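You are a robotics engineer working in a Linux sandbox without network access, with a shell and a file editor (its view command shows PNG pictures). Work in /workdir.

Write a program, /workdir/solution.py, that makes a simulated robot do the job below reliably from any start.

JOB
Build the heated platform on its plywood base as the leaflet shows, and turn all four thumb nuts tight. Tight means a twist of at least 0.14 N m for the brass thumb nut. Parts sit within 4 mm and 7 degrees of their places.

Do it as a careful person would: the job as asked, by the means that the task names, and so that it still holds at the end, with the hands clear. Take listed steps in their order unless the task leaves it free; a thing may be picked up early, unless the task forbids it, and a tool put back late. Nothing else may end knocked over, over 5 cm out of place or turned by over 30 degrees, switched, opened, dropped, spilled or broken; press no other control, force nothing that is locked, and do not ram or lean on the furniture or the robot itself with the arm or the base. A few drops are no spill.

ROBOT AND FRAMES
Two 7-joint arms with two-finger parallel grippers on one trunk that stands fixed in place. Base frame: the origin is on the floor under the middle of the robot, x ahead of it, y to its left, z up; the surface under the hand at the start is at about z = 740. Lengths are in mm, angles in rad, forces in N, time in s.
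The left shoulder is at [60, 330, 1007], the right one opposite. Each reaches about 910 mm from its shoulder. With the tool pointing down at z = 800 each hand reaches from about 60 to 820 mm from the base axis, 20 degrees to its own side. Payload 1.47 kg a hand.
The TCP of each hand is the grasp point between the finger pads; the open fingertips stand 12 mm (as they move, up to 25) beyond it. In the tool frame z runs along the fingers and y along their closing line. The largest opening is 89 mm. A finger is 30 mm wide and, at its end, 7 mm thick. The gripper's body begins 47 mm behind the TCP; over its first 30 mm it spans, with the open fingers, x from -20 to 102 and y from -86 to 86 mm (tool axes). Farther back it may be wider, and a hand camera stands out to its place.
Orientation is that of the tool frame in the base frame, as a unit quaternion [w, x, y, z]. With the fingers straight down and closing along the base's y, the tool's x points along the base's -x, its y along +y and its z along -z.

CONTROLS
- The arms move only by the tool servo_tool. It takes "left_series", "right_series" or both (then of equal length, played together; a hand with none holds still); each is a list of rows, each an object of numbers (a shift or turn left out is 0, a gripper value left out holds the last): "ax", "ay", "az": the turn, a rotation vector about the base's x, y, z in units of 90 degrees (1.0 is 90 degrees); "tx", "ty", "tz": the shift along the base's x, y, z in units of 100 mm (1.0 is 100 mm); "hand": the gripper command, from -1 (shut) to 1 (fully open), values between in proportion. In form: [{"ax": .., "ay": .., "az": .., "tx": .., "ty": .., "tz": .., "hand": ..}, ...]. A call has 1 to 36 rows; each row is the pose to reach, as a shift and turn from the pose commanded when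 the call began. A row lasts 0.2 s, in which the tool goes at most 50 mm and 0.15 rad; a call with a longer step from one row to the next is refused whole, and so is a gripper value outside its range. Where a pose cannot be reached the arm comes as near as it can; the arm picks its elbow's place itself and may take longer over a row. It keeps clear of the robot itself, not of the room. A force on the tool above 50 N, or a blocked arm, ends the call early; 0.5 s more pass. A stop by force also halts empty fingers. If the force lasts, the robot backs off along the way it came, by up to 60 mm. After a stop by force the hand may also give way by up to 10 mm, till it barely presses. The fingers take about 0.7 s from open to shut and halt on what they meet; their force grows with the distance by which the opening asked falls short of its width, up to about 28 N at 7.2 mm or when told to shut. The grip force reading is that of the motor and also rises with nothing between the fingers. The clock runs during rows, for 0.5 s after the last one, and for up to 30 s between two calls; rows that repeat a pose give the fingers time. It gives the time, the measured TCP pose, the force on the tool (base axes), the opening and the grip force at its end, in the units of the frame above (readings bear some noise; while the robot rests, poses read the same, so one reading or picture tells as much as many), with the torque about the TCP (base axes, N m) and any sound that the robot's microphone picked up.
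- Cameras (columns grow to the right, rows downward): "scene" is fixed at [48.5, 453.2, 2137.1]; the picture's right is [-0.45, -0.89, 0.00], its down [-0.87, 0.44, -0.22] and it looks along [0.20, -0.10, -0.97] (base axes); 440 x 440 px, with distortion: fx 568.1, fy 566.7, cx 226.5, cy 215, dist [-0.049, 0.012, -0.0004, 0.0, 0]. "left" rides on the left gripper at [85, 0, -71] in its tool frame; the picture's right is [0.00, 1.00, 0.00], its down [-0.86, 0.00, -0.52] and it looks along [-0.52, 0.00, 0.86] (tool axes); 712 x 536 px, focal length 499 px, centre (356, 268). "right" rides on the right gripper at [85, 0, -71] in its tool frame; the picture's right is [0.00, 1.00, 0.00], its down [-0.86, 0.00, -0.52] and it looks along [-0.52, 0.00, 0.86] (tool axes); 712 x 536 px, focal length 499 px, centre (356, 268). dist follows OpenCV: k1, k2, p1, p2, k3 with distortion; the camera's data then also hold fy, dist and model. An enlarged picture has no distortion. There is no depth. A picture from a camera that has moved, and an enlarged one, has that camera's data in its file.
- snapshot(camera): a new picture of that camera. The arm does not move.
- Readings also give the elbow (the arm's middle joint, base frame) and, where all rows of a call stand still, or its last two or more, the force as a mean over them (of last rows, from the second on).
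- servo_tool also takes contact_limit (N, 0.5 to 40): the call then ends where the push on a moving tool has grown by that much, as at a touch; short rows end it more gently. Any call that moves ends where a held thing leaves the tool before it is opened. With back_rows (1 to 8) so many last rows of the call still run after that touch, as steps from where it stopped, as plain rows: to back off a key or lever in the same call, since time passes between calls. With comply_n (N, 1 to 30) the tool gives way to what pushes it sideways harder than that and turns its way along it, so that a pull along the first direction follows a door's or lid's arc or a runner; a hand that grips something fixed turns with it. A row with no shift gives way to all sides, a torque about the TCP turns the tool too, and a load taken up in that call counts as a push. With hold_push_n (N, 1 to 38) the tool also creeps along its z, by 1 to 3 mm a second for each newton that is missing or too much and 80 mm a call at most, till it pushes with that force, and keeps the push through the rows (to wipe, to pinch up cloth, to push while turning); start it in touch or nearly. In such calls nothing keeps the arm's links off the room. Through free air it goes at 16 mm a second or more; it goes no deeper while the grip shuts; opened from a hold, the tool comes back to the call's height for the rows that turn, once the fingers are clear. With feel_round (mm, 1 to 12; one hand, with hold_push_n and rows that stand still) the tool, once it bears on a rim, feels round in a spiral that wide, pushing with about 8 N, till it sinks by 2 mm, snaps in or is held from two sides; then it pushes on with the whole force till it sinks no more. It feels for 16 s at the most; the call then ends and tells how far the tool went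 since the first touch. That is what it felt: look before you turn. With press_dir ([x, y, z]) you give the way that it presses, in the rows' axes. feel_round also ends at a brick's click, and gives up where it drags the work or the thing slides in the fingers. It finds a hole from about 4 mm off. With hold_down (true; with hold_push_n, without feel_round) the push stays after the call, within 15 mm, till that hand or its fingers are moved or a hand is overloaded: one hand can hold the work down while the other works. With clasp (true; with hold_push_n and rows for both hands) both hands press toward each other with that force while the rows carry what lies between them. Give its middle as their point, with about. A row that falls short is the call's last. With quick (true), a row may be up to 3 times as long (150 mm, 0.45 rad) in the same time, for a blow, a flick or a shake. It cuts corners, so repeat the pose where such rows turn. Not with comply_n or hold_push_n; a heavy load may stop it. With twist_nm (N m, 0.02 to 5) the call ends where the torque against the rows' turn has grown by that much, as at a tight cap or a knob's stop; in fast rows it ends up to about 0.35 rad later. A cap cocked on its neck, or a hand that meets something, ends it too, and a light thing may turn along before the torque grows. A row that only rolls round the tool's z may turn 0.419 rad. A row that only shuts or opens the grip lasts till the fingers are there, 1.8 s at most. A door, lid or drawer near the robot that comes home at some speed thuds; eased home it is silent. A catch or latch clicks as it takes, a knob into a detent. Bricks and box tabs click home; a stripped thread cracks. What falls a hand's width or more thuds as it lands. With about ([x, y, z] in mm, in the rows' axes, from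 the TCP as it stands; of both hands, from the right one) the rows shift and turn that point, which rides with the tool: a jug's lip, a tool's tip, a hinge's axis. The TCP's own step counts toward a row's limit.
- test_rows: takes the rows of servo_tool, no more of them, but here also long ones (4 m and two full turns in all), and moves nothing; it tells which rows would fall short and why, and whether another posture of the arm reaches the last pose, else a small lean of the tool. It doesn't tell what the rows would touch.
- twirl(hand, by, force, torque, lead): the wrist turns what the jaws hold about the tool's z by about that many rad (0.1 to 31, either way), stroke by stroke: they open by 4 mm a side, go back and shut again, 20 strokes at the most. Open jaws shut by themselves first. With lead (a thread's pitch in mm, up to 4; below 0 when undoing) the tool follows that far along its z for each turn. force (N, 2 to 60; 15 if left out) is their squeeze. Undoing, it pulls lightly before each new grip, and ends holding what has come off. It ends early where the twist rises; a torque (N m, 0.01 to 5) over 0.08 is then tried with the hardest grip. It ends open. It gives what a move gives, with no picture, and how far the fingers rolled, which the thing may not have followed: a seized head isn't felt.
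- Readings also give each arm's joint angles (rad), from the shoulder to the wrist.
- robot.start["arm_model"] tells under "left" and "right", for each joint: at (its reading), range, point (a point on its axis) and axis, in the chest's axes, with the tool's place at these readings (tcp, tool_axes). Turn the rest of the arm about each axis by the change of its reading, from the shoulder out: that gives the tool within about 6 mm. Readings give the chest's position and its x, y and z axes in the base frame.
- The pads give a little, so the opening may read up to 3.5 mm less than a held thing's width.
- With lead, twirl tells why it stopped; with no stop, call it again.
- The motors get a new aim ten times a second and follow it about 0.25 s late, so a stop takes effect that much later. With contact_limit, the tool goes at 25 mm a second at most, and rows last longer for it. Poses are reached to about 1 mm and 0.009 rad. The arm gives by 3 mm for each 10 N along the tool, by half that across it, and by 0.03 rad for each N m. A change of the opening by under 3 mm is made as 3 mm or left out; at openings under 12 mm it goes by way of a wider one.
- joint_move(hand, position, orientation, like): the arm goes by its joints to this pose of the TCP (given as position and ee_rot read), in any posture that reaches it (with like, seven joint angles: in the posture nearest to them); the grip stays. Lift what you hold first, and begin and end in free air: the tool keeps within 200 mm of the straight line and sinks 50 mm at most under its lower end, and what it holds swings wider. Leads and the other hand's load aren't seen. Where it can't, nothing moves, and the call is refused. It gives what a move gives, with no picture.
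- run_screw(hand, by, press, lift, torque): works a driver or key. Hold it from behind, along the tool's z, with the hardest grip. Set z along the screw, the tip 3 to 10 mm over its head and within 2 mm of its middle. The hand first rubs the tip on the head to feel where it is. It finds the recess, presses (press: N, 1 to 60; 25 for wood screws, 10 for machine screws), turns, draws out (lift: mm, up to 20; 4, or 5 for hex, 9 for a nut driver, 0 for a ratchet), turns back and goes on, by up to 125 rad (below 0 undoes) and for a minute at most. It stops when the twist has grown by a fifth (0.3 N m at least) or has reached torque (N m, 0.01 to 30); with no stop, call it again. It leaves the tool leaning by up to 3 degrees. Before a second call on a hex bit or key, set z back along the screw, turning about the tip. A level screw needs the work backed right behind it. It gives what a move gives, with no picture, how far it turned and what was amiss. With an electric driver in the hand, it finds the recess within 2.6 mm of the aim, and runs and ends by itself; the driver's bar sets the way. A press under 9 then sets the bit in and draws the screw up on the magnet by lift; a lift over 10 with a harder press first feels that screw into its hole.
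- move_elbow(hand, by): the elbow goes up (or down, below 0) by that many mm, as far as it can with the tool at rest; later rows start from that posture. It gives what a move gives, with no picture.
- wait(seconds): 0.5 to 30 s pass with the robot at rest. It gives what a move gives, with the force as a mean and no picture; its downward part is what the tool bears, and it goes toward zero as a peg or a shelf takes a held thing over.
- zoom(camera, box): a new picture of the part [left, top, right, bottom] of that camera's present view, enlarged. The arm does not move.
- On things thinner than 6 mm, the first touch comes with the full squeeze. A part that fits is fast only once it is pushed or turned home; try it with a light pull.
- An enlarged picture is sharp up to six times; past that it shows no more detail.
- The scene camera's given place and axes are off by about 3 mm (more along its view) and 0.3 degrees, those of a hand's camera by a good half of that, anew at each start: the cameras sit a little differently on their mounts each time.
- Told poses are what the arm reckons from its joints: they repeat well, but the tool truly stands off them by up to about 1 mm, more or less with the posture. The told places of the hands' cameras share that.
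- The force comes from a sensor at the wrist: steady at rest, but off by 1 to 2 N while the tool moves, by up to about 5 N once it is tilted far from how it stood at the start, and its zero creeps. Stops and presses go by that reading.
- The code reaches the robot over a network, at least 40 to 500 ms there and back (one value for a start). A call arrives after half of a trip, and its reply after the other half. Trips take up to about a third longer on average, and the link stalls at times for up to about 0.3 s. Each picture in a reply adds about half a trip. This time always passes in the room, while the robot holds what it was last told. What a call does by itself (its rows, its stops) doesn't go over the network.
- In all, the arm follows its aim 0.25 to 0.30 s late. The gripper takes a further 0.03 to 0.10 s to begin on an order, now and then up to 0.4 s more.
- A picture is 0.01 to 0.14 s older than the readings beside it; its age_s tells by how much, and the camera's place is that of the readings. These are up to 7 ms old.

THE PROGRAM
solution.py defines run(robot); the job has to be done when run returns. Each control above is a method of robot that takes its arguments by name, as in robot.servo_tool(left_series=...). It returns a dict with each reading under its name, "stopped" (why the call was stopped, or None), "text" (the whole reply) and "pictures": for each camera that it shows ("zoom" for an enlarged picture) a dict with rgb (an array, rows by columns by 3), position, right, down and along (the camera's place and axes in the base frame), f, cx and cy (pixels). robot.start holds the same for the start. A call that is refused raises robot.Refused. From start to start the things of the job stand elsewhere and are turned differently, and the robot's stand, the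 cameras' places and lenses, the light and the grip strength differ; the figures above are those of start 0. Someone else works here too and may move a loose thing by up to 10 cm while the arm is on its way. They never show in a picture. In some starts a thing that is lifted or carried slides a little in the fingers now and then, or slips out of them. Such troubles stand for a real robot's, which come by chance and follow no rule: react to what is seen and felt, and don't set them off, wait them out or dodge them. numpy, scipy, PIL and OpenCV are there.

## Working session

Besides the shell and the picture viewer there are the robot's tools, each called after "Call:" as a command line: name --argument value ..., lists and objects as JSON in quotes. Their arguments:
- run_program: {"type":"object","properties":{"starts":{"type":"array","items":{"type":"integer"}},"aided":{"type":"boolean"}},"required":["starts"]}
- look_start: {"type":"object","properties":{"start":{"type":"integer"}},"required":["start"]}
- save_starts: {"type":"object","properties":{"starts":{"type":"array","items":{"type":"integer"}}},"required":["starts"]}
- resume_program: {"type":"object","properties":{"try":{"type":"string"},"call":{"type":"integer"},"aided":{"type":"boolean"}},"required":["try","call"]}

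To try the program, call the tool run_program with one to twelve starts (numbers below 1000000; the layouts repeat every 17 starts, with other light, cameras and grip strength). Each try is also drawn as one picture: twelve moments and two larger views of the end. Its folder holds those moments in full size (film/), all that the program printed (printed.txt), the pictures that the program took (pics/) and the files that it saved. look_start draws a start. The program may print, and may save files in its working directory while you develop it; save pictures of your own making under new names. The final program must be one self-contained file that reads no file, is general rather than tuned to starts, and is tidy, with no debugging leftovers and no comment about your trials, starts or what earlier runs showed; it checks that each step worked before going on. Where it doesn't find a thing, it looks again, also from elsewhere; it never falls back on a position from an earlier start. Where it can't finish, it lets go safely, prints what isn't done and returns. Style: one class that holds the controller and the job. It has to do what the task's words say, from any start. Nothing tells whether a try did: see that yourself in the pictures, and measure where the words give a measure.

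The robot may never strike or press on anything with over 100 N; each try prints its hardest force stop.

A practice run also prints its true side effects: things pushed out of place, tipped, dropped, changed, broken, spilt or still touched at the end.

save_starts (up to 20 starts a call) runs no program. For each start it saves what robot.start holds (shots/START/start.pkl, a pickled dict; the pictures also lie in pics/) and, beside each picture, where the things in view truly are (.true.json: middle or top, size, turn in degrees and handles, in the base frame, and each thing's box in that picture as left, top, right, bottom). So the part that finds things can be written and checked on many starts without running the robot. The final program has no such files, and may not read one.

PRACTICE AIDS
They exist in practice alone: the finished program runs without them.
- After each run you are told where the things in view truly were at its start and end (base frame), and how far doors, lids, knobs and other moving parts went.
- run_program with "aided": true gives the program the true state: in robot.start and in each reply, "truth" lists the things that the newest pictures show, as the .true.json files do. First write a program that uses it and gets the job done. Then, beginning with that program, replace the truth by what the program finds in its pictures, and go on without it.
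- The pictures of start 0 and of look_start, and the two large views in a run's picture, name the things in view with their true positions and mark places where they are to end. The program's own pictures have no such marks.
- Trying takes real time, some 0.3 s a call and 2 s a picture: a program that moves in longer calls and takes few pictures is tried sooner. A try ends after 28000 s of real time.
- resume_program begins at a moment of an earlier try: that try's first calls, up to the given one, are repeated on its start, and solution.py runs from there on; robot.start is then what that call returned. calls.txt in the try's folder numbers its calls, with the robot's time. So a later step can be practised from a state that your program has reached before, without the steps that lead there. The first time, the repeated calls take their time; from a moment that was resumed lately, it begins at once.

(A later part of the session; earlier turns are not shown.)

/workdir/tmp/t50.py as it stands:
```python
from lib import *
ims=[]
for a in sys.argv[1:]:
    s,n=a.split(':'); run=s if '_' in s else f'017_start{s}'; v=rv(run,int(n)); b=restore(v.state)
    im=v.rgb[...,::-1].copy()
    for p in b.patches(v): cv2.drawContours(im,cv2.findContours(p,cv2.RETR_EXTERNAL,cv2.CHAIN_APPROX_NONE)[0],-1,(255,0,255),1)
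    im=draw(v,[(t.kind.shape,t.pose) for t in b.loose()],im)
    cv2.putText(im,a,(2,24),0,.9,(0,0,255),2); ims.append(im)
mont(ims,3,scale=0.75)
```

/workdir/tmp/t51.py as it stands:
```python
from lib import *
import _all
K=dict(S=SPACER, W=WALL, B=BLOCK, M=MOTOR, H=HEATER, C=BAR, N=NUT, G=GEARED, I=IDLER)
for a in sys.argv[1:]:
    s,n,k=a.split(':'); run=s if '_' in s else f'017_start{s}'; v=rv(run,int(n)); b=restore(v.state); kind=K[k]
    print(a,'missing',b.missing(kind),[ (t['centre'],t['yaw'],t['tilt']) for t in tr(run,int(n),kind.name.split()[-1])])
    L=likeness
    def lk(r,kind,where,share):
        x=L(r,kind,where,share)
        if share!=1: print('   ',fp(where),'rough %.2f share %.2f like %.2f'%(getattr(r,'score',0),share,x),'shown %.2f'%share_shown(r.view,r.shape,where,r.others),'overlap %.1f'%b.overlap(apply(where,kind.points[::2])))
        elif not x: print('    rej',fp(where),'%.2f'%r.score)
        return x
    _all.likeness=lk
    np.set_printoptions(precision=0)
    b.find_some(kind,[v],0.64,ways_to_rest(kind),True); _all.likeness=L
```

```bash
cd /workdir/tmp; OMP_NUM_THREADS=1 python3 t51.py 018_start63:25:M 018_start63:49:M 018_start63:86:M | grep -v rej | cut -c1-120;  python3 t50.py 018_start63:24 018_start63:25 018_start63:86
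```

```text
018_start63:25:M missing 1 [([360.0, -108.0, 764.0], 25.0, 13)]
    [ 362. -117.  740.] r[-0. -0. 32.] rough 0.54 share 0.32 like 0.30 shown 0.78 overlap 4.5
    [ 362. -118.  740.] r[-0.  0. 31.] rough 0.53 share 0.29 like 0.27 shown 0.79 overlap 4.5
    [ 364. -115.  750.] r[ 0.  0. 31.] rough 0.52 share 0.30 like 0.30 shown 1.00 overlap -0.0
    [ 364. -115.  750.] r[ 0.  0. 31.] rough 0.52 share 0.31 like 0.31 shown 1.00 overlap -0.0
    [ 375. -114.  753.] r[ 21. -88.  21.] rough 0.51 share 0.20 like 0.19 shown 0.86 overlap 4.7
    [ 375. -115.  753.] r[ 22. -88.  22.] rough 0.50 share 0.21 like 0.20 shown 0.87 overlap 4.6
    [ 363. -122.  770.] r[  48. -173.   -0.] rough 0.47 share 0.22 like 0.22 shown 0.90 overlap 4.5
    [ 347. -128.  753.] r[-24.  88.  24.] rough 0.45 share 0.30 like 0.29 shown 0.90 overlap 4.7
    [ 363. -112.  746.] r[13. -4. 26.] rough 0.31 share 0.73 like 0.73 shown 1.00 overlap 0.5
    [ 363. -112.  746.] r[13. -4. 26.] rough 0.30 share 0.73 like 0.73 shown 1.00 overlap 0.5
    [ 363. -112.  745.] r[12. -2. 27.] rough 0.30 share 0.73 like 0.73 shown 0.99 overlap 1.6
    [ 348. -123.  759.] r[-9. 80. 30.] rough 0.29 share 0.46 like 0.46 shown 1.00 overlap -1.2
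    [ 364. -119.  772.] r[-43. 166.  32.] rough 0.22 share 0.30 like 0.30 shown 1.00 overlap 1.7
    [ 378. -107.  760.] r[ 28. -75.  14.] rough 0.20 share 0.41 like 0.41 shown 1.00 overlap 0.1
018_start63:49:M missing 1 [([360.0, -108.0, 764.0], 25.0, 13)]
    [ 362. -117.  740.] r[-0. -0. 31.] rough 0.54 share 0.31 like 0.29 shown 0.78 overlap 4.5
    [ 362. -117.  740.] r[-0. -0. 31.] rough 0.54 share 0.32 like 0.30 shown 0.78 overlap 4.5
    [ 365. -115.  750.] r[ 0.  0. 31.] rough 0.52 share 0.33 like 0.33 shown 1.00 overlap -0.0
    [ 364. -115.  750.] r[-0.  0. 31.] rough 0.52 share 0.30 like 0.30 shown 1.00 overlap 0.0
    [ 376. -115.  753.] r[ 21. -88.  21.] rough 0.51 share 0.19 like 0.18 shown 0.86 overlap 4.7
    [ 377. -114.  753.] r[ 23. -88.  23.] rough 0.50 share 0.21 like 0.20 shown 0.87 overlap 4.7
    [ 362. -123.  770.] r[  43. -175.   -0.] rough 0.47 share 0.27 like 0.26 shown 0.90 overlap 4.5
    [ 347. -128.  753.] r[-24.  88.  24.] rough 0.46 share 0.29 like 0.28 shown 0.90 overlap 4.7
    [ 364. -112.  746.] r[13. -4. 26.] rough 0.33 share 0.73 like 0.73 shown 1.00 overlap 0.7
    [ 364. -112.  746.] r[13. -4. 26.] rough 0.30 share 0.74 like 0.74 shown 1.00 overlap 0.7
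    [ 364. -112.  746.] r[13. -4. 26.] rough 0.30 share 0.74 like 0.74 shown 1.00 overlap 0.6
    [ 348. -123.  758.] r[-9. 79. 30.] rough 0.28 share 0.46 like 0.46 shown 1.00 overlap -1.1
    [ 364. -120.  771.] r[-42. 166.  31.] rough 0.26 share 0.28 like 0.28 shown 0.99 overlap 2.1
    [ 378. -107.  759.] r[ 28. -75.  14.] rough 0.20 share 0.40 like 0.40 shown 1.00 overlap 0.3
018_start63:86:M missing 1 [([360.0, -108.0, 764.0], 25.0, 13)]
    [ 362. -118.  740.] r[-0.  0. 31.] rough 0.53 share 0.36 like 0.33 shown 0.79 overlap 4.5
    [ 362. -118.  740.] r[-0.  0. 31.] rough 0.53 share 0.36 like 0.33 shown 0.79 overlap 4.5
    [ 365. -116.  750.] r[ 0.  0. 31.] rough 0.53 share 0.35 like 0.35 shown 1.00 overlap 0.0
    [ 364. -115.  750.] r[ 0. -0. 31.] rough 0.52 share 0.31 like 0.31 shown 1.00 overlap -0.0
    [ 375. -115.  753.] r[ 22. -88.  22.] rough 0.51 share 0.20 like 0.19 shown 0.87 overlap 4.7
    [ 376. -113.  753.] r[ 24. -88.  24.] rough 0.50 share 0.28 like 0.27 shown 0.86 overlap 4.6
    [ 362. -124.  770.] r[  43. -175.   -0.] rough 0.48 share 0.30 like 0.29 shown 0.87 overlap 4.5
    [ 347. -128.  753.] r[-24.  88.  24.] rough 0.47 share 0.30 like 0.29 shown 0.89 overlap 4.7
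    [ 363. -113.  745.] r[12. -3. 27.] rough 0.35 share 0.72 like 0.72 shown 0.99 overlap 1.4
    [ 363. -113.  745.] r[12. -3. 27.] rough 0.33 share 0.72 like 0.72 shown 0.99 overlap 1.3
    [ 363. -113.  745.] r[12. -3. 27.] rough 0.33 share 0.72 like 0.72 shown 0.99 overlap 1.4
    [ 348. -124.  762.] r[-12.  90.  30.] rough 0.29 share 0.45 like 0.45 shown 0.98 overlap -2.1
    [ 364. -120.  771.] r[-43. 166.  31.] rough 0.29 share 0.29 like 0.29 shown 0.99 overlap 2.1
    [ 378. -108.  760.] r[ 28. -75.  14.] rough 0.27 share 0.40 like 0.40 shown 1.00 overlap -0.3
```

View /workdir/tmp/a.png

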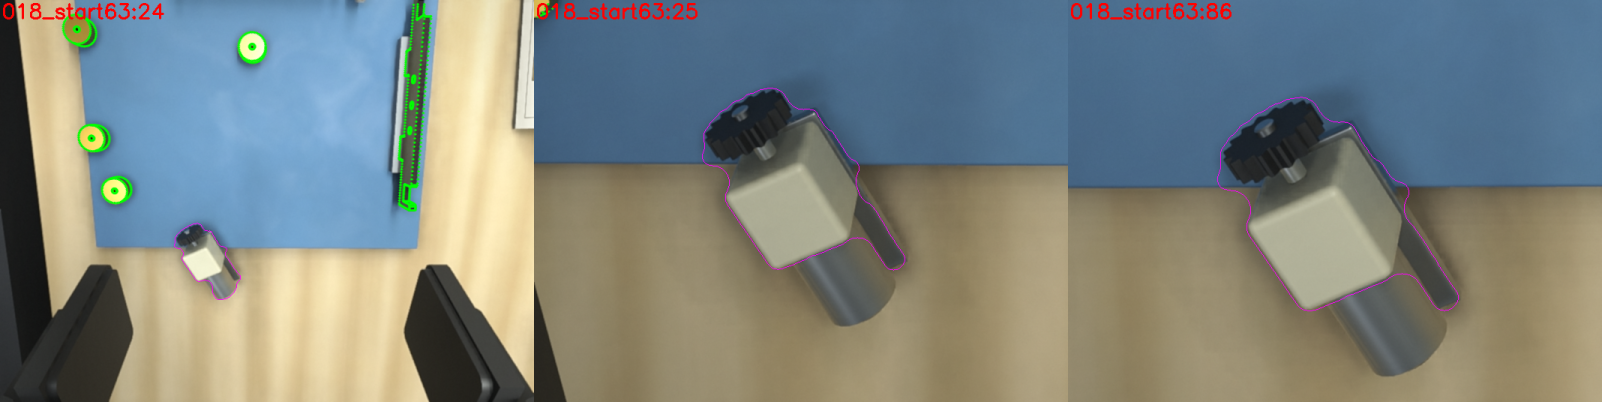

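```bash
cd /workdir && ls && wc -l src/*.py && cat mk && cat src/a_geom.py src/b_hand.py
```

```text
__pycache__
lg
mk
pics
runs
shots
solution.py
src
start0
tmp
   257 src/a_geom.py
    44 src/b_hand.py
   143 src/b_parts.py
   171 src/c_view.py
    80 src/d_kin.py
   290 src/e_find.py
   130 src/e_plan.py
   189 src/f_arm.py
   227 src/g_world.py
   131 src/h_handle.py
   348 src/i_hands.py
     4 src/z_job.py
  2014 total
#!/bin/bash
cd /workdir; cat src/[a-y]_*.py > solution.py
if [ -n "$1" ]; then cat tmp/devbase.py "$1" >> solution.py; else cat src/z_*.py >> solution.py; fi
python3 -m py_compile solution.py && date
"""Builds the heated platform on its plywood base, in the order of the leaflet.

Every part has a small solid model. The hand cameras find and measure parts by fitting these models to the edges in
their pictures, and a planner picks grasps that are within reach and clear of everything else. Lengths are in mm,
angles in rad, and poses are 4 x 4 matrices.
"""
import functools
import itertools
from types import SimpleNamespace as Record

import cv2
import numpy as np
from scipy.optimize import linprog
from scipy.spatial import KDTree
from scipy.spatial.transform import Rotation

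X, Y, Z = AXES = np.eye(3)
PI = np.pi


# ------------------------------------------------------------------------------------------------------------ poses

def pose(at=(0, 0, 0), turn=(0, 0, 0)):
    """A pose from a position and a rotation vector or matrix."""
    out = np.eye(4)
    turn = np.asarray(turn, float)
    out[:3, :3] = turn if turn.ndim == 2 else cv2.Rodrigues(turn)[0]
    out[:3, 3] = at
    return out


def spin(axis, angle):
    return pose(turn=axis * angle)


def inv(p):
    return pose(-p[:3, :3].T @ p[:3, 3], p[:3, :3].T)


def apply(p, points):
    return np.asarray(points, float) @ p[:3, :3].T + p[:3, 3]


def shifted(p, by):
    return pose(p[:3, 3] + by, p[:3, :3])


def turned(p, by):
    """The pose turned about its own origin by a rotation vector in base axes."""
    return pose(p[:3, 3], pose(turn=by)[:3, :3] @ p[:3, :3])


def turn_between(a, b):
    """The rotation vector, in base axes, that turns pose a into pose b."""
    return Rotation.from_matrix(b[:3, :3] @ a[:3, :3].T).as_rotvec()


def norm(v, axis=None):
    return np.linalg.norm(v, axis=axis)


def unit(v):
    return v / (np.linalg.norm(v, axis=-1, keepdims=True) + 1e-12)


def turned_about(p, point, by):
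    """The pose turned about a point by a rotation vector, both in base axes."""
    return pose(point, by) @ shifted(p, -point)


def swing(a, b):
    """The shortest rotation vector that turns direction a into direction b."""
    return unit(np.cross(a, b)) * np.arctan2(norm(np.cross(a, b)), a @ b)


def gap(a, b):
    """Distance and angle between two poses."""
    return norm(a[:3, 3] - b[:3, 3]), norm(turn_between(a, b))


def spaced(low, high, step):
    """Evenly spaced values from low to high, at most step apart."""
    return np.linspace(low, high, int(np.ceil((high - low) / step - 1e-9)) + 1)


def lattice(xs, ys, zs):
    return np.stack(np.meshgrid(xs, ys, zs, indexing="ij"), -1).reshape(-1, 3).astype(float)


# ----------------------------------------------------------------------------------------------------------- shapes
# A shape holds boxes and rods (cylinders) for its bulk, and points along the edges that show in a picture.

def shape_of(boxes=(), rods=(), outlines=(), points=np.zeros((0, 3)), tangents=np.zeros((0, 3))):
    return Record(boxes=list(boxes), rods=list(rods), outlines=list(outlines), points=points, tangents=tangents,
                  cells=None, skins={})


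def join(*shapes):
    return shape_of([b for s in shapes for b in s.boxes], [r for s in shapes for r in s.rods],
                    [r for s in shapes for r in s.outlines], np.vstack([s.points for s in shapes]),
                    np.vstack([s.tangents for s in shapes]))


def moved(shape, by):
    rods, outlines = ([(axis, centre + by, *size) for axis, centre, *size in r] for r in (shape.rods, shape.outlines))
    return shape_of([(centre + by, half) for centre, half in shape.boxes], rods, outlines, shape.points + by, shape.tangents)


def line(a, b):
    a, b = np.array(a, float), np.array(b, float)
    n = int(np.clip(norm(b - a) / 0.8, 1, 8 + norm(b - a) / 4))
    return shape_of(points=a + np.outer((np.arange(n) + 0.5) / n, b - a), tangents=np.tile(unit(b - a), (n, 1)))


def loop(corners, axis, level):
    """A closed outline square to an axis; corners holds the other two coordinates."""
    corners = np.insert(np.array(corners, float), axis, level, axis=1)
    return join(*map(line, corners, np.roll(corners, -1, 0)))


def oblong(x, y):
    return [(x[0], y[0]), (x[1], y[0]), (x[1], y[1]), (x[0], y[1])]


def prism(corners, axis, span):
    """The edges of an outline that is drawn out along an axis."""
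    sides = [line(*(np.insert(np.array(c, float), axis, level) for level in span)) for c in corners]
    return join(*sides, *(loop(corners, axis, level) for level in span))


def ring(axis, centre, radius, level):
    angles = np.linspace(0, 2 * PI, int(16 + 3.1 * radius), endpoint=False)
    rim = np.c_[np.cos(angles), np.sin(angles)]
    return shape_of(points=np.insert(centre + radius * rim, axis, level, axis=1),
                    tangents=np.insert(rim[:, ::-1] * [-1, 1], axis, 0, axis=1))


def box(x, y, z):
    low, high = np.sort([x, y, z]).T.astype(float)
    return shape_of(boxes=[((low + high) / 2, (high - low) / 2)])


def brick(x, y, z):
    return join(box(x, y, z), prism(oblong(x, y), 2, z))


def rod(axis, centre, radius, span, outline=True):
    bulk = [(axis, np.insert(np.array(centre, float), axis, np.mean(span)), radius, abs(span[1] - span[0]) / 2)]
    return shape_of(rods=bulk, outlines=bulk if outline else ())


def drum(axis, centre, radius, span):
    return join(rod(axis, centre, radius, span), *(ring(axis, centre, radius, level) for level in span))


def rounded_box(x, y, z, radius):
    outer = np.array([x, y, z], float)
    inner, parts = outer + [radius, -radius], []
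    for axis in range(3):
        parts.append(box(*np.where(AXES[axis][:, None], outer, inner)))
        parts += [rod(axis, centre, radius, inner[axis]) for centre in itertools.product(*np.delete(inner, axis, 0))]
    return join(*parts)


def all_edges(shape, eye):
    """Edge points and tangents, with the outlines that the rods have from eye; all in the shape's frame."""
    points, tangents = [shape.points], [shape.tangents]
    for axis, centre, radius, half in shape.outlines:
        along, u, v = AXES[axis], AXES[axis - 2], AXES[axis - 1]
        a, b = (eye - centre) @ u, (eye - centre) @ v
        if np.hypot(a, b) > 1.5 * radius:
            count = int(4.5 + half / 1.7)
            levels = np.outer(np.arange(1, count + 1) * 2 * half / (count + 1) - half, along)
            for side in (-1, 1):
                angle = np.arctan2(b, a) + side * np.arccos(radius / np.hypot(a, b))
                points.append(centre + radius * (np.cos(angle) * u + np.sin(angle) * v) + levels)
                tangents.append(along + 0 * levels)
    return np.concatenate(points), np.concatenate(tangents)


def edges_in_sight(shape, eye, most=9999):
    points, tangents = (values[::1 + len(values) // most] for values in all_edges(shape, eye))
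    seen = ~hides(shape, eye, points, -0.12) & (np.abs(np.sum(unit(eye - points) * tangents, 1)) < 0.97)
    return points[seen], tangents[seen]


def cells_of(shape):
    """Centres and half sizes (3 x n x 1) of the boxes and then of the rods, and which axes of each rod are round."""
    if shape.cells is None:
        rounds = np.array([1 - np.eye(3)[axis] for axis, *_ in shape.rods]).reshape(-1, 3)
        cells = shape.boxes + [(centre, np.where(r, radius, half)) for r, (_, centre, radius, half) in zip(rounds, shape.rods)]
        centres, halves = (np.array(values).T[..., None] for values in zip(*cells))
        low, high = (centres - halves).min(1), (centres + halves).max(1)
        shape.cells = centres, halves, rounds.T[..., None], (low + high) / 2, (high - low) / 2
    return shape.cells


def hides(shape, eye, points, grow):
    """Which sight lines from the points to eye pass through the shape's bulk, grown by so much."""
    def passage(offset, half, way):
        middle, reach = offset / way, (half + grow) / np.abs(way)
        return np.maximum((middle - reach).max(0), 0), np.minimum((middle + reach).min(0), 1)
    centres, halves, rounds, centre, half = cells_of(shape)
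    points = np.ascontiguousarray(points.T)
    rays = eye[:, None] - points + 1e-9
    hidden = np.less(*passage(centre - points, half, rays))
    if hidden.any():
        offsets, rays, rods = centres - points[:, None, hidden], rays[:, None, hidden], slice(len(shape.boxes), None)
        enter, leave = passage(offsets, halves, rays)
        if shape.rods:
            a, b = np.sum(rounds * rays ** 2, 0), np.sum(rounds * rays * offsets[:, rods], 0)
            c = np.sum(rounds * (offsets[:, rods] ** 2 - (halves[:, rods] + grow) ** 2 / 2), 0)
            root = np.sqrt(np.maximum(b ** 2 - a * c, 0))
            enter[rods], leave[rods] = np.maximum(enter[rods], (b - root) / a), np.minimum(leave[rods], (b + root) / a)
        hidden[hidden] = (enter < leave).any(0)
    return hidden


def distance(shape, points):
    """Signed distance of the points from the shape's bulk."""
    centres, halves, rounds, _, _ = cells_of(shape)
    offsets, rods = np.abs(np.ascontiguousarray(points.T)[:, None] - centres), slice(len(shape.boxes), None)
    excess = offsets - halves
    radial = np.sqrt(np.sum(rounds * offsets[:, rods] ** 2, 0)) - halves[:, rods]
    excess[:, rods] = np.where(rounds, np.where(radial > 0, radial * 0.7071, radial), excess[:, rods])
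    return (np.sqrt(np.sum(np.maximum(excess, 0) ** 2, 0)) + np.minimum(excess.max(0), 0)).min(0)


def skin(shape, step):
    """Points spread over the surface of the shape's bulk."""
    if step not in shape.skins:
        points = []
        for centre, half in shape.boxes:
            grid = lattice(*(spaced(-h, h, step) for h in half))
            points.append(centre + grid[np.isclose(np.abs(grid), half).any(1)])
        for axis, centre, radius, half in shape.rods:
            angles = np.linspace(0, 2 * PI, 4 * int(np.ceil(PI * radius / step / 2)), endpoint=False)
            rim = radius * np.c_[np.cos(angles), np.sin(angles)]
            for level in spaced(-half, half, step):
                points.append(centre + np.insert(rim, axis, level, axis=1))
            for level, part in itertools.product((-half, half), (0.35, 0.7)):
                points.append(centre + np.insert(rim[::2] * part, axis, level, axis=1))
        shape.skins[step] = np.vstack(points)
    return shape.skins[step]


def extent_of(shape):
    """The corners of the box round the shape's bulk."""
    *_, centre, half = cells_of(shape)
    return centre.T + half.T * lattice(*[(-1, 1)] * 3)


def corner_sets(shape):
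    """For each box and rod, points whose hull covers it."""
    signs = lattice(*[(-1, 1)] * 3)
    return ([centre + half * signs for centre, half in shape.boxes]
            + [skin(shape_of(rods=[r]), max(r[3], r[2]) / 2.5) for r in shape.rods])


# ---------------------------------------------------------------------------------------------------------- gripper

FULL_OPENING, PAD_HALF = 88.8, 14.57
STEEPEST = np.radians(63)
DOWN = spin(Y, PI)
CAMERA = pose((85, 0, -70), np.array([[0, 1, 0], [-0.856, 0, -0.517], [-0.517, 0, 0.856]]).T)


def tip_at(opening):
    """How far the fingertips stand beyond the TCP; the fingers swing on links."""
    return np.sqrt(53 ** 2 - (opening / 2 - 9.7) ** 2) - 27.8


def pad_end(opening):
    return tip_at(opening) - 1.24


@functools.lru_cache(64)
def fingers(opening):
    """Both fingers, each a pad on a plate with a spine, in the tool frame."""
    parts, tip = [], tip_at(opening)
    layers = ((PAD_HALF, pad_end(opening), 2.75, 0, 1.5), (16.05, tip, 4.22, 1.5, 6.84), (7.76, tip - 10, 2.4, 6.84, 14.04))
    for side, (half, end, corner, inner, outer) in itertools.product((-1, 1), layers):
        y = side * (opening / 2 + inner), side * (opening / 2 + outer)
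        parts += [box((-half, half), y, (tip - 40, end - corner)), box((corner - half, half - corner), y, (0, end)),
                  rod(1, (half - corner, end - corner), corner, y)]
        if inner:
            parts.append(line((half, y[1], end - corner - 1), (half, y[1], end - corner - 21)))
        else:
            parts += [line((-half, y[0], end - corner - 1), (-half, y[0], end - corner - 21)),
                      line((corner + 1 - half, y[0], end), (corner + 21 - half, y[0], end))]
    return join(*parts)


@functools.lru_cache(64)
def knuckles(opening):
    return join(*(box((-11, 11), (side * opening / 2, side * (opening / 2 + 29)), (-47, tip_at(opening) - 35))
                  for side in (-1, 1)))


WRIST = join(box((-26, 26), (-66, 66), (-100, -47)), rod(2, (0, 0), 44, (-170, -75)), box((-60, 0), (-24, 24), (-125, -80)),
             box((20, 112), (-24, 24), (-110, -56)), rod(2, (0, 0), 56, (-290, -170)))
```

```bash
cd /workdir && cat src/b_parts.py src/c_view.py
```

```text
# ------------------------------------------------------------------------------------------------------------ parts

SIDES = (-1, 1)
TABLE, MAT_TOP = 740.0, 750.0
MAT_HALF = np.array([150, 390])
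MAT = join(box((-150, 150), (-390, 390), (-10, 0)), loop(oblong((-150, 150), (-390, 390)), 2, 0))
LEAFLET = join(box((0, 4), (-213, 213), (0, 305)), loop(oblong((-213, 213), (0, 305)), 0, 0))
LEAFLET_ROOM = box((-5, 9), (-219, 219), (-3, 311))
LEAFLET_LEAN = np.radians(31)
STUDS = [(46 * sx, 46 * sy) for sy in (1, -1) for sx in SIDES]
STUD_TOP = 45.0
BOARD = join(box((-95, 122), (-76, 90), (-9, 0)), loop(oblong((-95, 122), (-76, 90)), 2, 0),
             *(loop(oblong((24.75 * sx, 45.25 * sx), (59.35 * sy, 64.65 * sy)), 2, 0) for sx in SIDES for sy in SIDES))
CUT_FACES = join(*(box((24.75 * sx, 45.25 * sx), (59.35 * sy, 64.65 * sy), (0, 0)) for sx in SIDES for sy in SIDES),
                 *(box((x, x), (-76, 90), (-9, 0)) for x in (-95, 122)), *(box((-95, 122), (y, y), (-9, 0)) for y in (-76, 90)))
FENCES = join(box((-55, 78), (-82.5, -76), (-9, -3)), box((-55, 78), (90, 96.5), (-9, -3)),
              box((-101.5, -95), (-43, 56), (-9, -3)), box((122, 128.5), (-43, 56), (-9, -3)))


def base_fittings():
    """The studs and the motor's pocket. The base's frame lies on the board, midway between the studs."""
    def rim(out):
        return oblong((88.6 - out, 114.6 + out), (8.45 - out, 67.55 + out))
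    parts = [loop(rim(0), 2, 0), loop(rim(2.9), 2, 0), loop(rim(2.9), 2, 5), loop(rim(1.7), 2, 5)]
    parts += [box(x, (5.55, 70.45), (0, 4.8)) for x in ((85.7, 88.6), (114.6, 117.5))]
    parts += [box((85.7, 117.5), y, (0, 4.8)) for y in ((5.55, 8.45), (67.55, 70.45))]
    for stud in STUDS:
        parts += [rod(2, stud, 2, (0, 42.5)), rod(2, stud, 0.8, (42.5, STUD_TOP), False), ring(2, stud, 2, 0)]
    return join(*parts)


def wall_shape():
    half = [(25, 0), (25, -7.7), (25.8, -8.5), (44.2, -8.5), (45, -7.7), (45, 0), (84, 0), (84, 24), (80.8, 24),
            (79.3, 22.5), (79.3, 9), (64.7, 9), (64.7, 22.5), (63.2, 24)]
    y = (-2.5, 2.5)
    parts = [prism(half + [(-x, z) for x, z in half[::-1]], 1, y), box((-84, 84), y, (0, 9)),
             box((-64.5, 64.5), y, (0, 24))]
    parts += [box((s * a, s * b), y, z) for s in SIDES for a, b, z in ((25.3, 44.7, (-8.5, 0)), (79.5, 84, (0, 24)))]
    return join(*parts, *(ring(1, (x, 12), 2.8, level) for x in (-20, 0, 20) for level in y))


def block_shape():
    top = [(4.8, -6.5), (10, -6.5), (10, -2.85), (7, -2.85), (7, 2.85), (10, 2.85), (10, 6.5), (4.8, 6.5)]
    parts = [box((-7, 7), (-6.5, 6.5), (-7, 0))]
    for sx in SIDES:
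        parts += [loop([(sx * x, y) for x, y in top], 2, 11), box((3.3 * sx, 7 * sx), (-6.5, 6.5), (-7, 9)),
                  box((4.8 * sx, 7 * sx), (-6.5, 6.5), (9, 11))]
        parts += [line((sx * x, -y, z), (sx * x, y, z)) for x, y, z in ((3.3, 6.5, 9), (3.3, 6.5, 0), (7, 2.85, -7))]
        for sy in SIDES:
            runs = [[(0, 6.5, 0), (3.3, 6.5, 0), (3.3, 6.5, 9), (4.8, 6.5, 11)], [(7, 2.85, -7), (7, 2.85, 11)],
                    [(9, 2.85, -11), (9, 6.5, -11)]]
            runs += [[(0, y, -11), (9, y, -11), (10, y, -9.8), (10, y, 11)] for y in (2.85, 6.5)]
            for run in runs:
                run = np.array(run) * [sx, sy, 1]
                parts += map(line, run, run[1:])
            parts += [box((4.8 * sx, 10 * sx), (2.85 * sy, 6.5 * sy), (-9.8, 11)),
                      box((0, 9 * sx), (2.85 * sy, 6.5 * sy), (-11, 0))]
    return join(*parts)


def bored(shape, holes, radius, levels):
    return join(shape, *(ring(2, hole, radius, level) for hole in holes for level in levels))


def grip(axis, width, x, y, z):
    """A place to hold a part: the closing axis, the width, and the points midway between the pads that touch."""
    return Record(axis=AXES[axis], width=width, points=lattice(*(spaced(*span, 1.5) for span in (x, y, z))))


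def kind_of(name, shape, grips, entry, twins=(), lying=(), stand=None, axis=None, red=False):
    """A kind of part, upright in its own frame.

    entry is how far above its seat it first meets the rest of the work. twins are turns that leave it the same, lying
    those into its other ways to rest, leaning those from which it tips into the nearest of these, and doubles those
    that leave it looking much the same. stand is what it is laid out on, and axis the one that it is round about.
    red tells its colour, and pale holds points on it that must be in sight and are not red. A slat is long and flat,
    so that one hand cannot stand it up from its side.
    """
    points = skin(shape, 2.0)
    middle = (points.min(0) + points.max(0)) / 2
    radius = norm(points - middle, 1).max()
    return Record(name=name, shape=shape, grips=grips, entry=entry, twins=[np.eye(4), *twins], rests=[np.eye(4), *lying],
                  leaning=[], doubles=[], stand=stand, axis=axis, red=red, pale=None, slat=False, points=points,
                  middle=middle, radius=radius, big=radius > 45)


ABOUT_FACE, OVERTURNED, ON_FACE, ON_SIDE = spin(Z, PI), spin(X, PI), spin(X, PI / 2), spin(Y, PI / 2)
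FLAT, O = (0, 0), (0, 0)
RUBBER = join(drum(1, O, 8, (-53.5, 53.5)), drum(1, O, 3, (-71, -53.5)))
CRADLES = join(*(brick((3.7 * sx, 9 * sx), (59 * sy, 65 * sy), (-18.7, 3.1)) for sx in SIDES for sy in SIDES))

SPACER = kind_of("spacer", bored(drum(2, O, 8, (-11, 11)), [O], 2.3, (-11, 11)),
                 [grip(0, 16, FLAT, FLAT, (-11, 11)), grip(2, 22, (-5.6, 5.6), (-5.6, 5.6), FLAT)], 45,
                 [OVERTURNED], [ON_FACE], axis=Z)
NUT = kind_of("thumb nut", bored(join(drum(2, O, 10.9, (-5, 5)), drum(2, O, 6, (-8, -5))), [O], 2.1, (-8, 5)),
              [grip(0, 22, FLAT, FLAT, (-5, 5)), grip(2, 13, (-4.2, 4.2), (-4.2, 4.2), (-1.5, -1.5))], 7.2,
              lying=[ON_FACE, OVERTURNED], axis=Z)
WALL = kind_of("wall", wall_shape(),
               [grip(1, 5, (-62, 62), FLAT, (1, 24)),
                *(grip(2, 24, x, (-2.5, 2.5), (12, 12)) for x in ((-23, 23), (-63, -46), (46, 63), (-84, -79), (79, 84)))],
               8.5, [ABOUT_FACE], [ON_FACE], brick((-54.6, 54.6), (-10, 10), (-9.7, -0.2)))
BLOCK = kind_of("bearing block", block_shape(),
                [grip(1, 13, (-10, 10), FLAT, (-11, 11)), grip(0, 20, FLAT, (-6.5, 6.5), (-10, 11))], 19,
                [ABOUT_FACE], [ON_FACE, ON_SIDE, OVERTURNED], red=True)
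MOTOR = kind_of("motor", join(brick((-12.6, 12.6), (-28.6, 28.6), (0, 3.6)), rounded_box((-12.25, 12.25), (0, 27.8), (3.6, 30), 2),
                              drum(1, (0, 17), 10.95, (-26.8, 0)), drum(1, (0, 17), 7.7, (-29, -26.8)),
                              rod(1, (0, 17), 2.4, (27.8, 44)), drum(1, (0, 17), 11.8, (36.1, 41.9))),
                [grip(0, 24.5, FLAT, (2, 26), (6, 28)), grip(1, 73, (-1.8, 1.8), (7.5, 7.5), (15.2, 18.8))], 5,
                lying=[ON_SIDE, inv(ON_SIDE), OVERTURNED])
HEATER = kind_of("heater", join(bored(bored(brick((-50, 50), (-50, 50), (0, 1.6)), STUDS, 2.4, [1.6]), STUDS, 3.86, [1.6]),
                                brick((-50, -38), (-12, 12), (1.6, 15.8))),
                 [grip(0, 12, (-44, -44), (-12, 12), (2, 15.5)), grip(1, 24, (-50, -38), FLAT, (2, 15.5))], 23,
                 stand=join(*(brick((-43, 41), (27 * s, 33 * s), (-9.7, 0)) for s in SIDES)), red=True)
BAR = kind_of("clamp bar", bored(brick((-54, 54), (-7, 7), (-5, 5)), [(-46, 0), (46, 0)], 2.4, (-5, 5)),
              [grip(1, 14, (-54, 54), FLAT, (-5, 5)), grip(2, 10, (-54, 54), (-7, 7), FLAT)], 21.4,
              [ABOUT_FACE, OVERTURNED, ABOUT_FACE @ OVERTURNED], [ON_FACE])
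GEARED = kind_of("geared roller", join(RUBBER, rod(1, O, 3, (53.5, 74)), drum(1, O, 17, (74, 80))),
                 [grip(0, 16, FLAT, (-50, 50), FLAT)], 11, stand=join(CRADLES), axis=Y, red=True)
IDLER = kind_of("idler roller", join(RUBBER, drum(1, O, 3, (53.5, 71))), [grip(0, 16, FLAT, (-50, 50), FLAT)], 11,
                [ABOUT_FACE], stand=join(CRADLES), axis=Y, red=True)
GEARED.rests = [spin(X, 0.07)]
NUT.leaning = [spin(X, np.radians(angle)) for angle in (30, 45, 105)]
NUT.doubles = BLOCK.doubles = [OVERTURNED]
HEATER.doubles, HEATER.pale = [spin(Z, k * PI / 2) for k in (1, 2, 3)], lattice((-46, -42), (-8, 0, 8), [15.8])
WALL.slat = BAR.slat = True
HEATER_FACE = box((-34, 48), (-48, 48), (1.6, 1.6))
THREAD, PITCH, TWIST = 4.2, 0.7, 0.2   # how far above its seat a nut meets the thread; the twist asked for, in N m
NUT_DEPTH = 20.5                       # from the TCP to the middle of a nut that is being turned
FITTINGS = base_fittings()
BASE = join(BOARD, FITTINGS, FENCES)

# The leaflet's steps: each kind with its seats in the base's frame.
STEPS = [(SPACER, [(*stud, 11) for stud in STUDS]), (WALL, [(0, 62, 0), (0, -62, 0)]),
         (BLOCK, [(72 * sx, 62 * sy, 16) for sy in (1, -1) for sx in SIDES]), (MOTOR, [(101.6, 38, 0)]),
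         (HEATER, [(0, 0, 22)]), (BAR, [(0, 46, 28.6), (0, -46, 28.6)]), (NUT, [(*stud, 41.6) for stud in STUDS]),
         (GEARED, [(72, 0, 19)]), (IDLER, [(-72, 0, 19)])]
BIG_FIRST = [HEATER, WALL, GEARED, IDLER, BAR, MOTOR, BLOCK, NUT, SPACER]


def count_of(kind):
    return sum(len(seats) for other, seats in STEPS if other is kind)


# --------------------------------------------------------------------------------------------------------- pictures
# A view is a picture with its camera. Its screens are (shape, pose, margin) of what may stand in front of things.

WITNESSES = 100
BLEED, BLEED_SPREAD = -0.25, 0.4


def view_of(data):
    axes = Rotation.from_matrix(np.array([data["right"], data["down"], data["along"]]).T).as_matrix()
    camera, rgb = pose(data["position"], axes), np.ascontiguousarray(data["rgb"])
    if data.get("dist") is not None:
        lens, ideal = (np.array([[data["f"], 0, data["cx"]], [0, fy, data["cy"]], [0, 0, 1]], float)
                       for fy in (data.get("fy", data["f"]), data["f"]))
        rgb = cv2.undistort(rgb, lens, np.array(data["dist"], float), None, ideal)
    return Record(camera=camera, eye=camera[:3, 3], f=float(data["f"]), rgb=rgb, size=np.array(rgb.shape[1::-1]),
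                  centre=np.array([data["cx"], data["cy"]]) - 0.5, screens=[], cache={}, explained=None)


def seen_from(view, camera):
    """The same picture, as taken by a camera in this pose."""
    return Record(**{**vars(view), "camera": camera, "eye": camera[:3, 3]})


def project(view, points):
    local = (np.asarray(points, float) - view.eye) @ view.camera[:3, :3]
    return view.centre + view.f * local[..., :2] / np.maximum(local[..., 2:], 1)


def on_plane(view, pixels, z):
    """Where the sight lines through the pixels meet the level z."""
    local = (np.asarray(pixels, float) - view.centre) / view.f
    rays = np.concatenate([local, np.ones_like(local[..., :1])], -1) @ view.camera[:3, :3].T
    return view.eye + rays * (z - view.eye[2]) / np.minimum(rays[..., 2:], -1e-3)


def scale_at(view, point):
    """Pixels per mm."""
    return view.f / max((point - view.eye) @ view.camera[:3, 2], 1)


def shows(view, points, others=()):
    """Which points lie in the picture with nothing in front of them."""
    pixels = project(view, points)
    seen = np.all((pixels > 3) & (pixels < view.size - 4), 1)
    for shape, where, margin in [*view.screens, *others]:
        if seen.any():
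            back = inv(where)
            seen[seen] = ~hides(shape, apply(back, view.eye), apply(back, points[seen]), margin)
    return seen


def colours_at(view, points):
    pixels = np.clip(np.round(project(view, points)).astype(int), 0, view.size - 1)
    return view.rgb[pixels[..., 1], pixels[..., 0]].astype(float)


def edges_in(view, shape, where, others=(), most=9999):
    """The shape's edge points that show in the view, with their pixels and their normals in the picture.

    With others None, only the shape itself counts as being in the way.
    """
    points, tangents = edges_in_sight(shape, apply(inv(where), view.eye), most)
    points, tangents = apply(where, points), tangents @ where[:3, :3].T
    seen = slice(None) if others is None else shows(view, points, others)
    points, pixels = points[seen], project(view, points[seen])
    along = unit(project(view, points + 0.1 * tangents[seen]) - pixels)
    return points, pixels, along[:, ::-1] * [-1, 1]


def smoothed(view, sigma):
    """The picture with its dark tones lifted, and blurred."""
    if sigma not in view.cache:
        view.cache[sigma] = cv2.GaussianBlur(np.sqrt(view.rgb.astype(np.float32) * 255 + 1500), (0, 0), sigma)
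    return view.cache[sigma]


def nearest_steps(view, pixels, normals, reach):
    """For each pixel the likeliest colour step along its normal: its offset, clearness (0 to 1) and rise (-1 to 1)."""
    pitch = 1 if reach < 24 else 2 if reach < 60 else 3
    ticks = np.arange(-int(reach / pitch) - 3, int(reach / pitch) + 4) * float(pitch)
    profile = 0
    for side in (-1.5, 0, 1.5):
        start = pixels + side * pitch * normals[:, ::-1] * [1, -1]
        grid = (start[:, None] + ticks[:, None] * normals[:, None]).astype(np.float32)
        profile = profile + cv2.remap(smoothed(view, 0.7 * pitch), grid, None, cv2.INTER_LINEAR,
                                      borderMode=cv2.BORDER_REPLICATE) / 3
    slope = norm(profile[:, 2:] - profile[:, :-2], 2)
    left, height, right = slope[:, :-2], slope[:, 1:-1], slope[:, 2:]
    nearby = cv2.dilate(height.astype(np.float32), np.ones((1, 11), np.uint8))
    peak = (height > left) & (height >= right) & (height > 5) & (height > 0.3 * nearby)
    offsets = ticks[2:-2] + pitch * np.clip(0.5 * (left - right) / np.minimum(left - 2 * height + right, -1e-6), -1, 1)
    clear = peak * height / (height + 12)
    best = np.arange(len(pixels)), np.argmax(clear / (1 + (2 * offsets / reach) ** 2), 1)
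    return offsets[best], clear[best], np.tanh((profile[:, 4:] - profile[:, :-4]).mean(2)[best] / 30)


def edge_maps(view, level):
    """How well an edge of each of 8 directions fits at each place, at 1 / level of the picture's resolution."""
    if ("edges", level) not in view.cache:
        small = cv2.resize(smoothed(view, 0.4 + 0.25 * level), None, fx=1 / level, fy=1 / level,
                           interpolation=cv2.INTER_AREA)
        gx, gy = (cv2.Scharr(small, cv2.CV_32F, *d) / 16 for d in ((1, 0), (0, 1)))
        xx, yy, xy = np.sum(gx * gx, 2), np.sum(gy * gy, 2), np.sum(gx * gy, 2)
        height, angle = np.sqrt(xx + yy), 0.5 * np.arctan2(2 * xy, xx - yy)
        cell = np.ones((3, 3), np.uint8)
        clear = height ** 3 / (height ** 2 + 14 ** 2) / (cv2.dilate(height, cell) + 1e-3)
        if view.explained is not None:
            clear = np.minimum(clear, 1 - 0.7 * cv2.resize(view.explained, clear.shape[::-1], interpolation=cv2.INTER_AREA))
        maps = [(clear * np.cos(angle - k * PI / 8) ** 6).astype(np.float32) for k in range(8)]
        view.cache["edges", level] = np.array([np.pad((m + cv2.dilate(m, cell)) / 2, 1) for m in maps])
    return view.cache["edges", level]


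def edge_scores(view, points, normals, shifts, level):
    """The mean edge response at the points, under each of the shifts."""
    maps = edge_maps(view, level)
    bins = (np.round(np.arctan2(normals[:, 1], normals[:, 0]) * 8 / PI) % 8).astype(np.int32)
    local, moves = ((v @ view.camera[:3, :3]).T.astype(np.float32) for v in (points - view.eye, shifts))
    zoom = view.f / level / np.maximum(local[2] + moves[2, :, None], 1)
    column, row = (np.clip((local[k] + moves[k, :, None]) * zoom + float((view.centre[k] + 0.5) / level + 1), 0,
                           maps.shape[2 - k] - 1).astype(np.int32) for k in (0, 1))
    return maps.take((bins * maps.shape[1] + row) * maps.shape[2] + column).mean(-1)


def search(view, shape, guesses, shifts, step, others=None):
    """Tries each guessed pose under each shift. Gives each guess's best score and pose, the best first."""
    level = int(np.clip(round(step * scale_at(view, guesses[0][:3, 3])), 1, 16))
    found = []
    for guess in guesses:
        points, _, normals = edges_in(view, shape, guess, others, 200 if others is None else 500)
        if len(points) >= 12:
            scores = edge_scores(view, points, normals, shifts, level)
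            found.append((scores.max(), shifted(guess, shifts[scores.argmax()])))
    return sorted(found, key=lambda f: -f[0])


def fit(views, shape, guess, spread, reach=1.5, others=(), axes=np.eye(4), mean=None):
    """Refines a pose by the edges in the views. Gives the pose and the share of its edges that they bear out.

    spread tells how far the pose may be from mean (the guess, if left out): three shifts and three turns along axes.
    A seventh unknown is how far bright areas bleed over their edges. Errors along an edge go together, so all the
    points count for no more than WITNESSES separate ones.
    """
    frame = np.pad(np.kron(np.eye(2), axes[:3, :3]), (0, 1)) + np.diag([0] * 6 + [1])
    prior = frame @ np.diag(1 / np.square([*spread, BLEED_SPREAD])) @ frame.T
    mean, where, share = guess if mean is None else mean, guess, 0.0
    for part in (1, 0.7, 0.5, 0.3, 0.2, 0.12, 0.12):
        terms = []
        for view in views:
            points, pixels, normals = edges_in(view, shape, where, others)
            if len(points):
                scale = scale_at(view, points.mean(0))
                width = max(reach * part * scale, 2.5)
                offsets, clear, rise = nearest_steps(view, pixels, normals, width)
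                slope = np.stack([np.sum(normals * (project(view, points + 0.01 * d) - pixels), 1) / 0.01
                                  for d in (X, Y, Z)], -1)
                terms.append((np.c_[slope, np.cross(points - where[:3, 3], slope), rise], offsets,
                              clear / (1.2 ** 2 + (0.16 * scale) ** 2), np.full(len(points), width / 2.5),
                              (clear > 0) * max(0.3 * scale, 1.3)))
        if sum(len(t[0]) for t in terms) < 12:
            return guess, 0.0
        rows, misses, weights, widths, slack = map(np.concatenate, zip(*terms))
        pull = prior @ np.r_[mean[:3, 3] - where[:3, 3], turn_between(where, mean), BLEED]
        change = np.zeros(7)
        for _ in range(4):
            robust = min(1, WITNESSES / len(rows)) * weights / (1 + ((misses - rows @ change) / widths) ** 2) ** 2
            change = np.linalg.solve(rows.T @ (robust[:, None] * rows) + prior, rows.T @ (robust * misses) + pull)
        where, share = turned(shifted(where, change[:3]), change[3:6]), np.mean(np.abs(misses - rows @ change) < slack)
    return where, share
```

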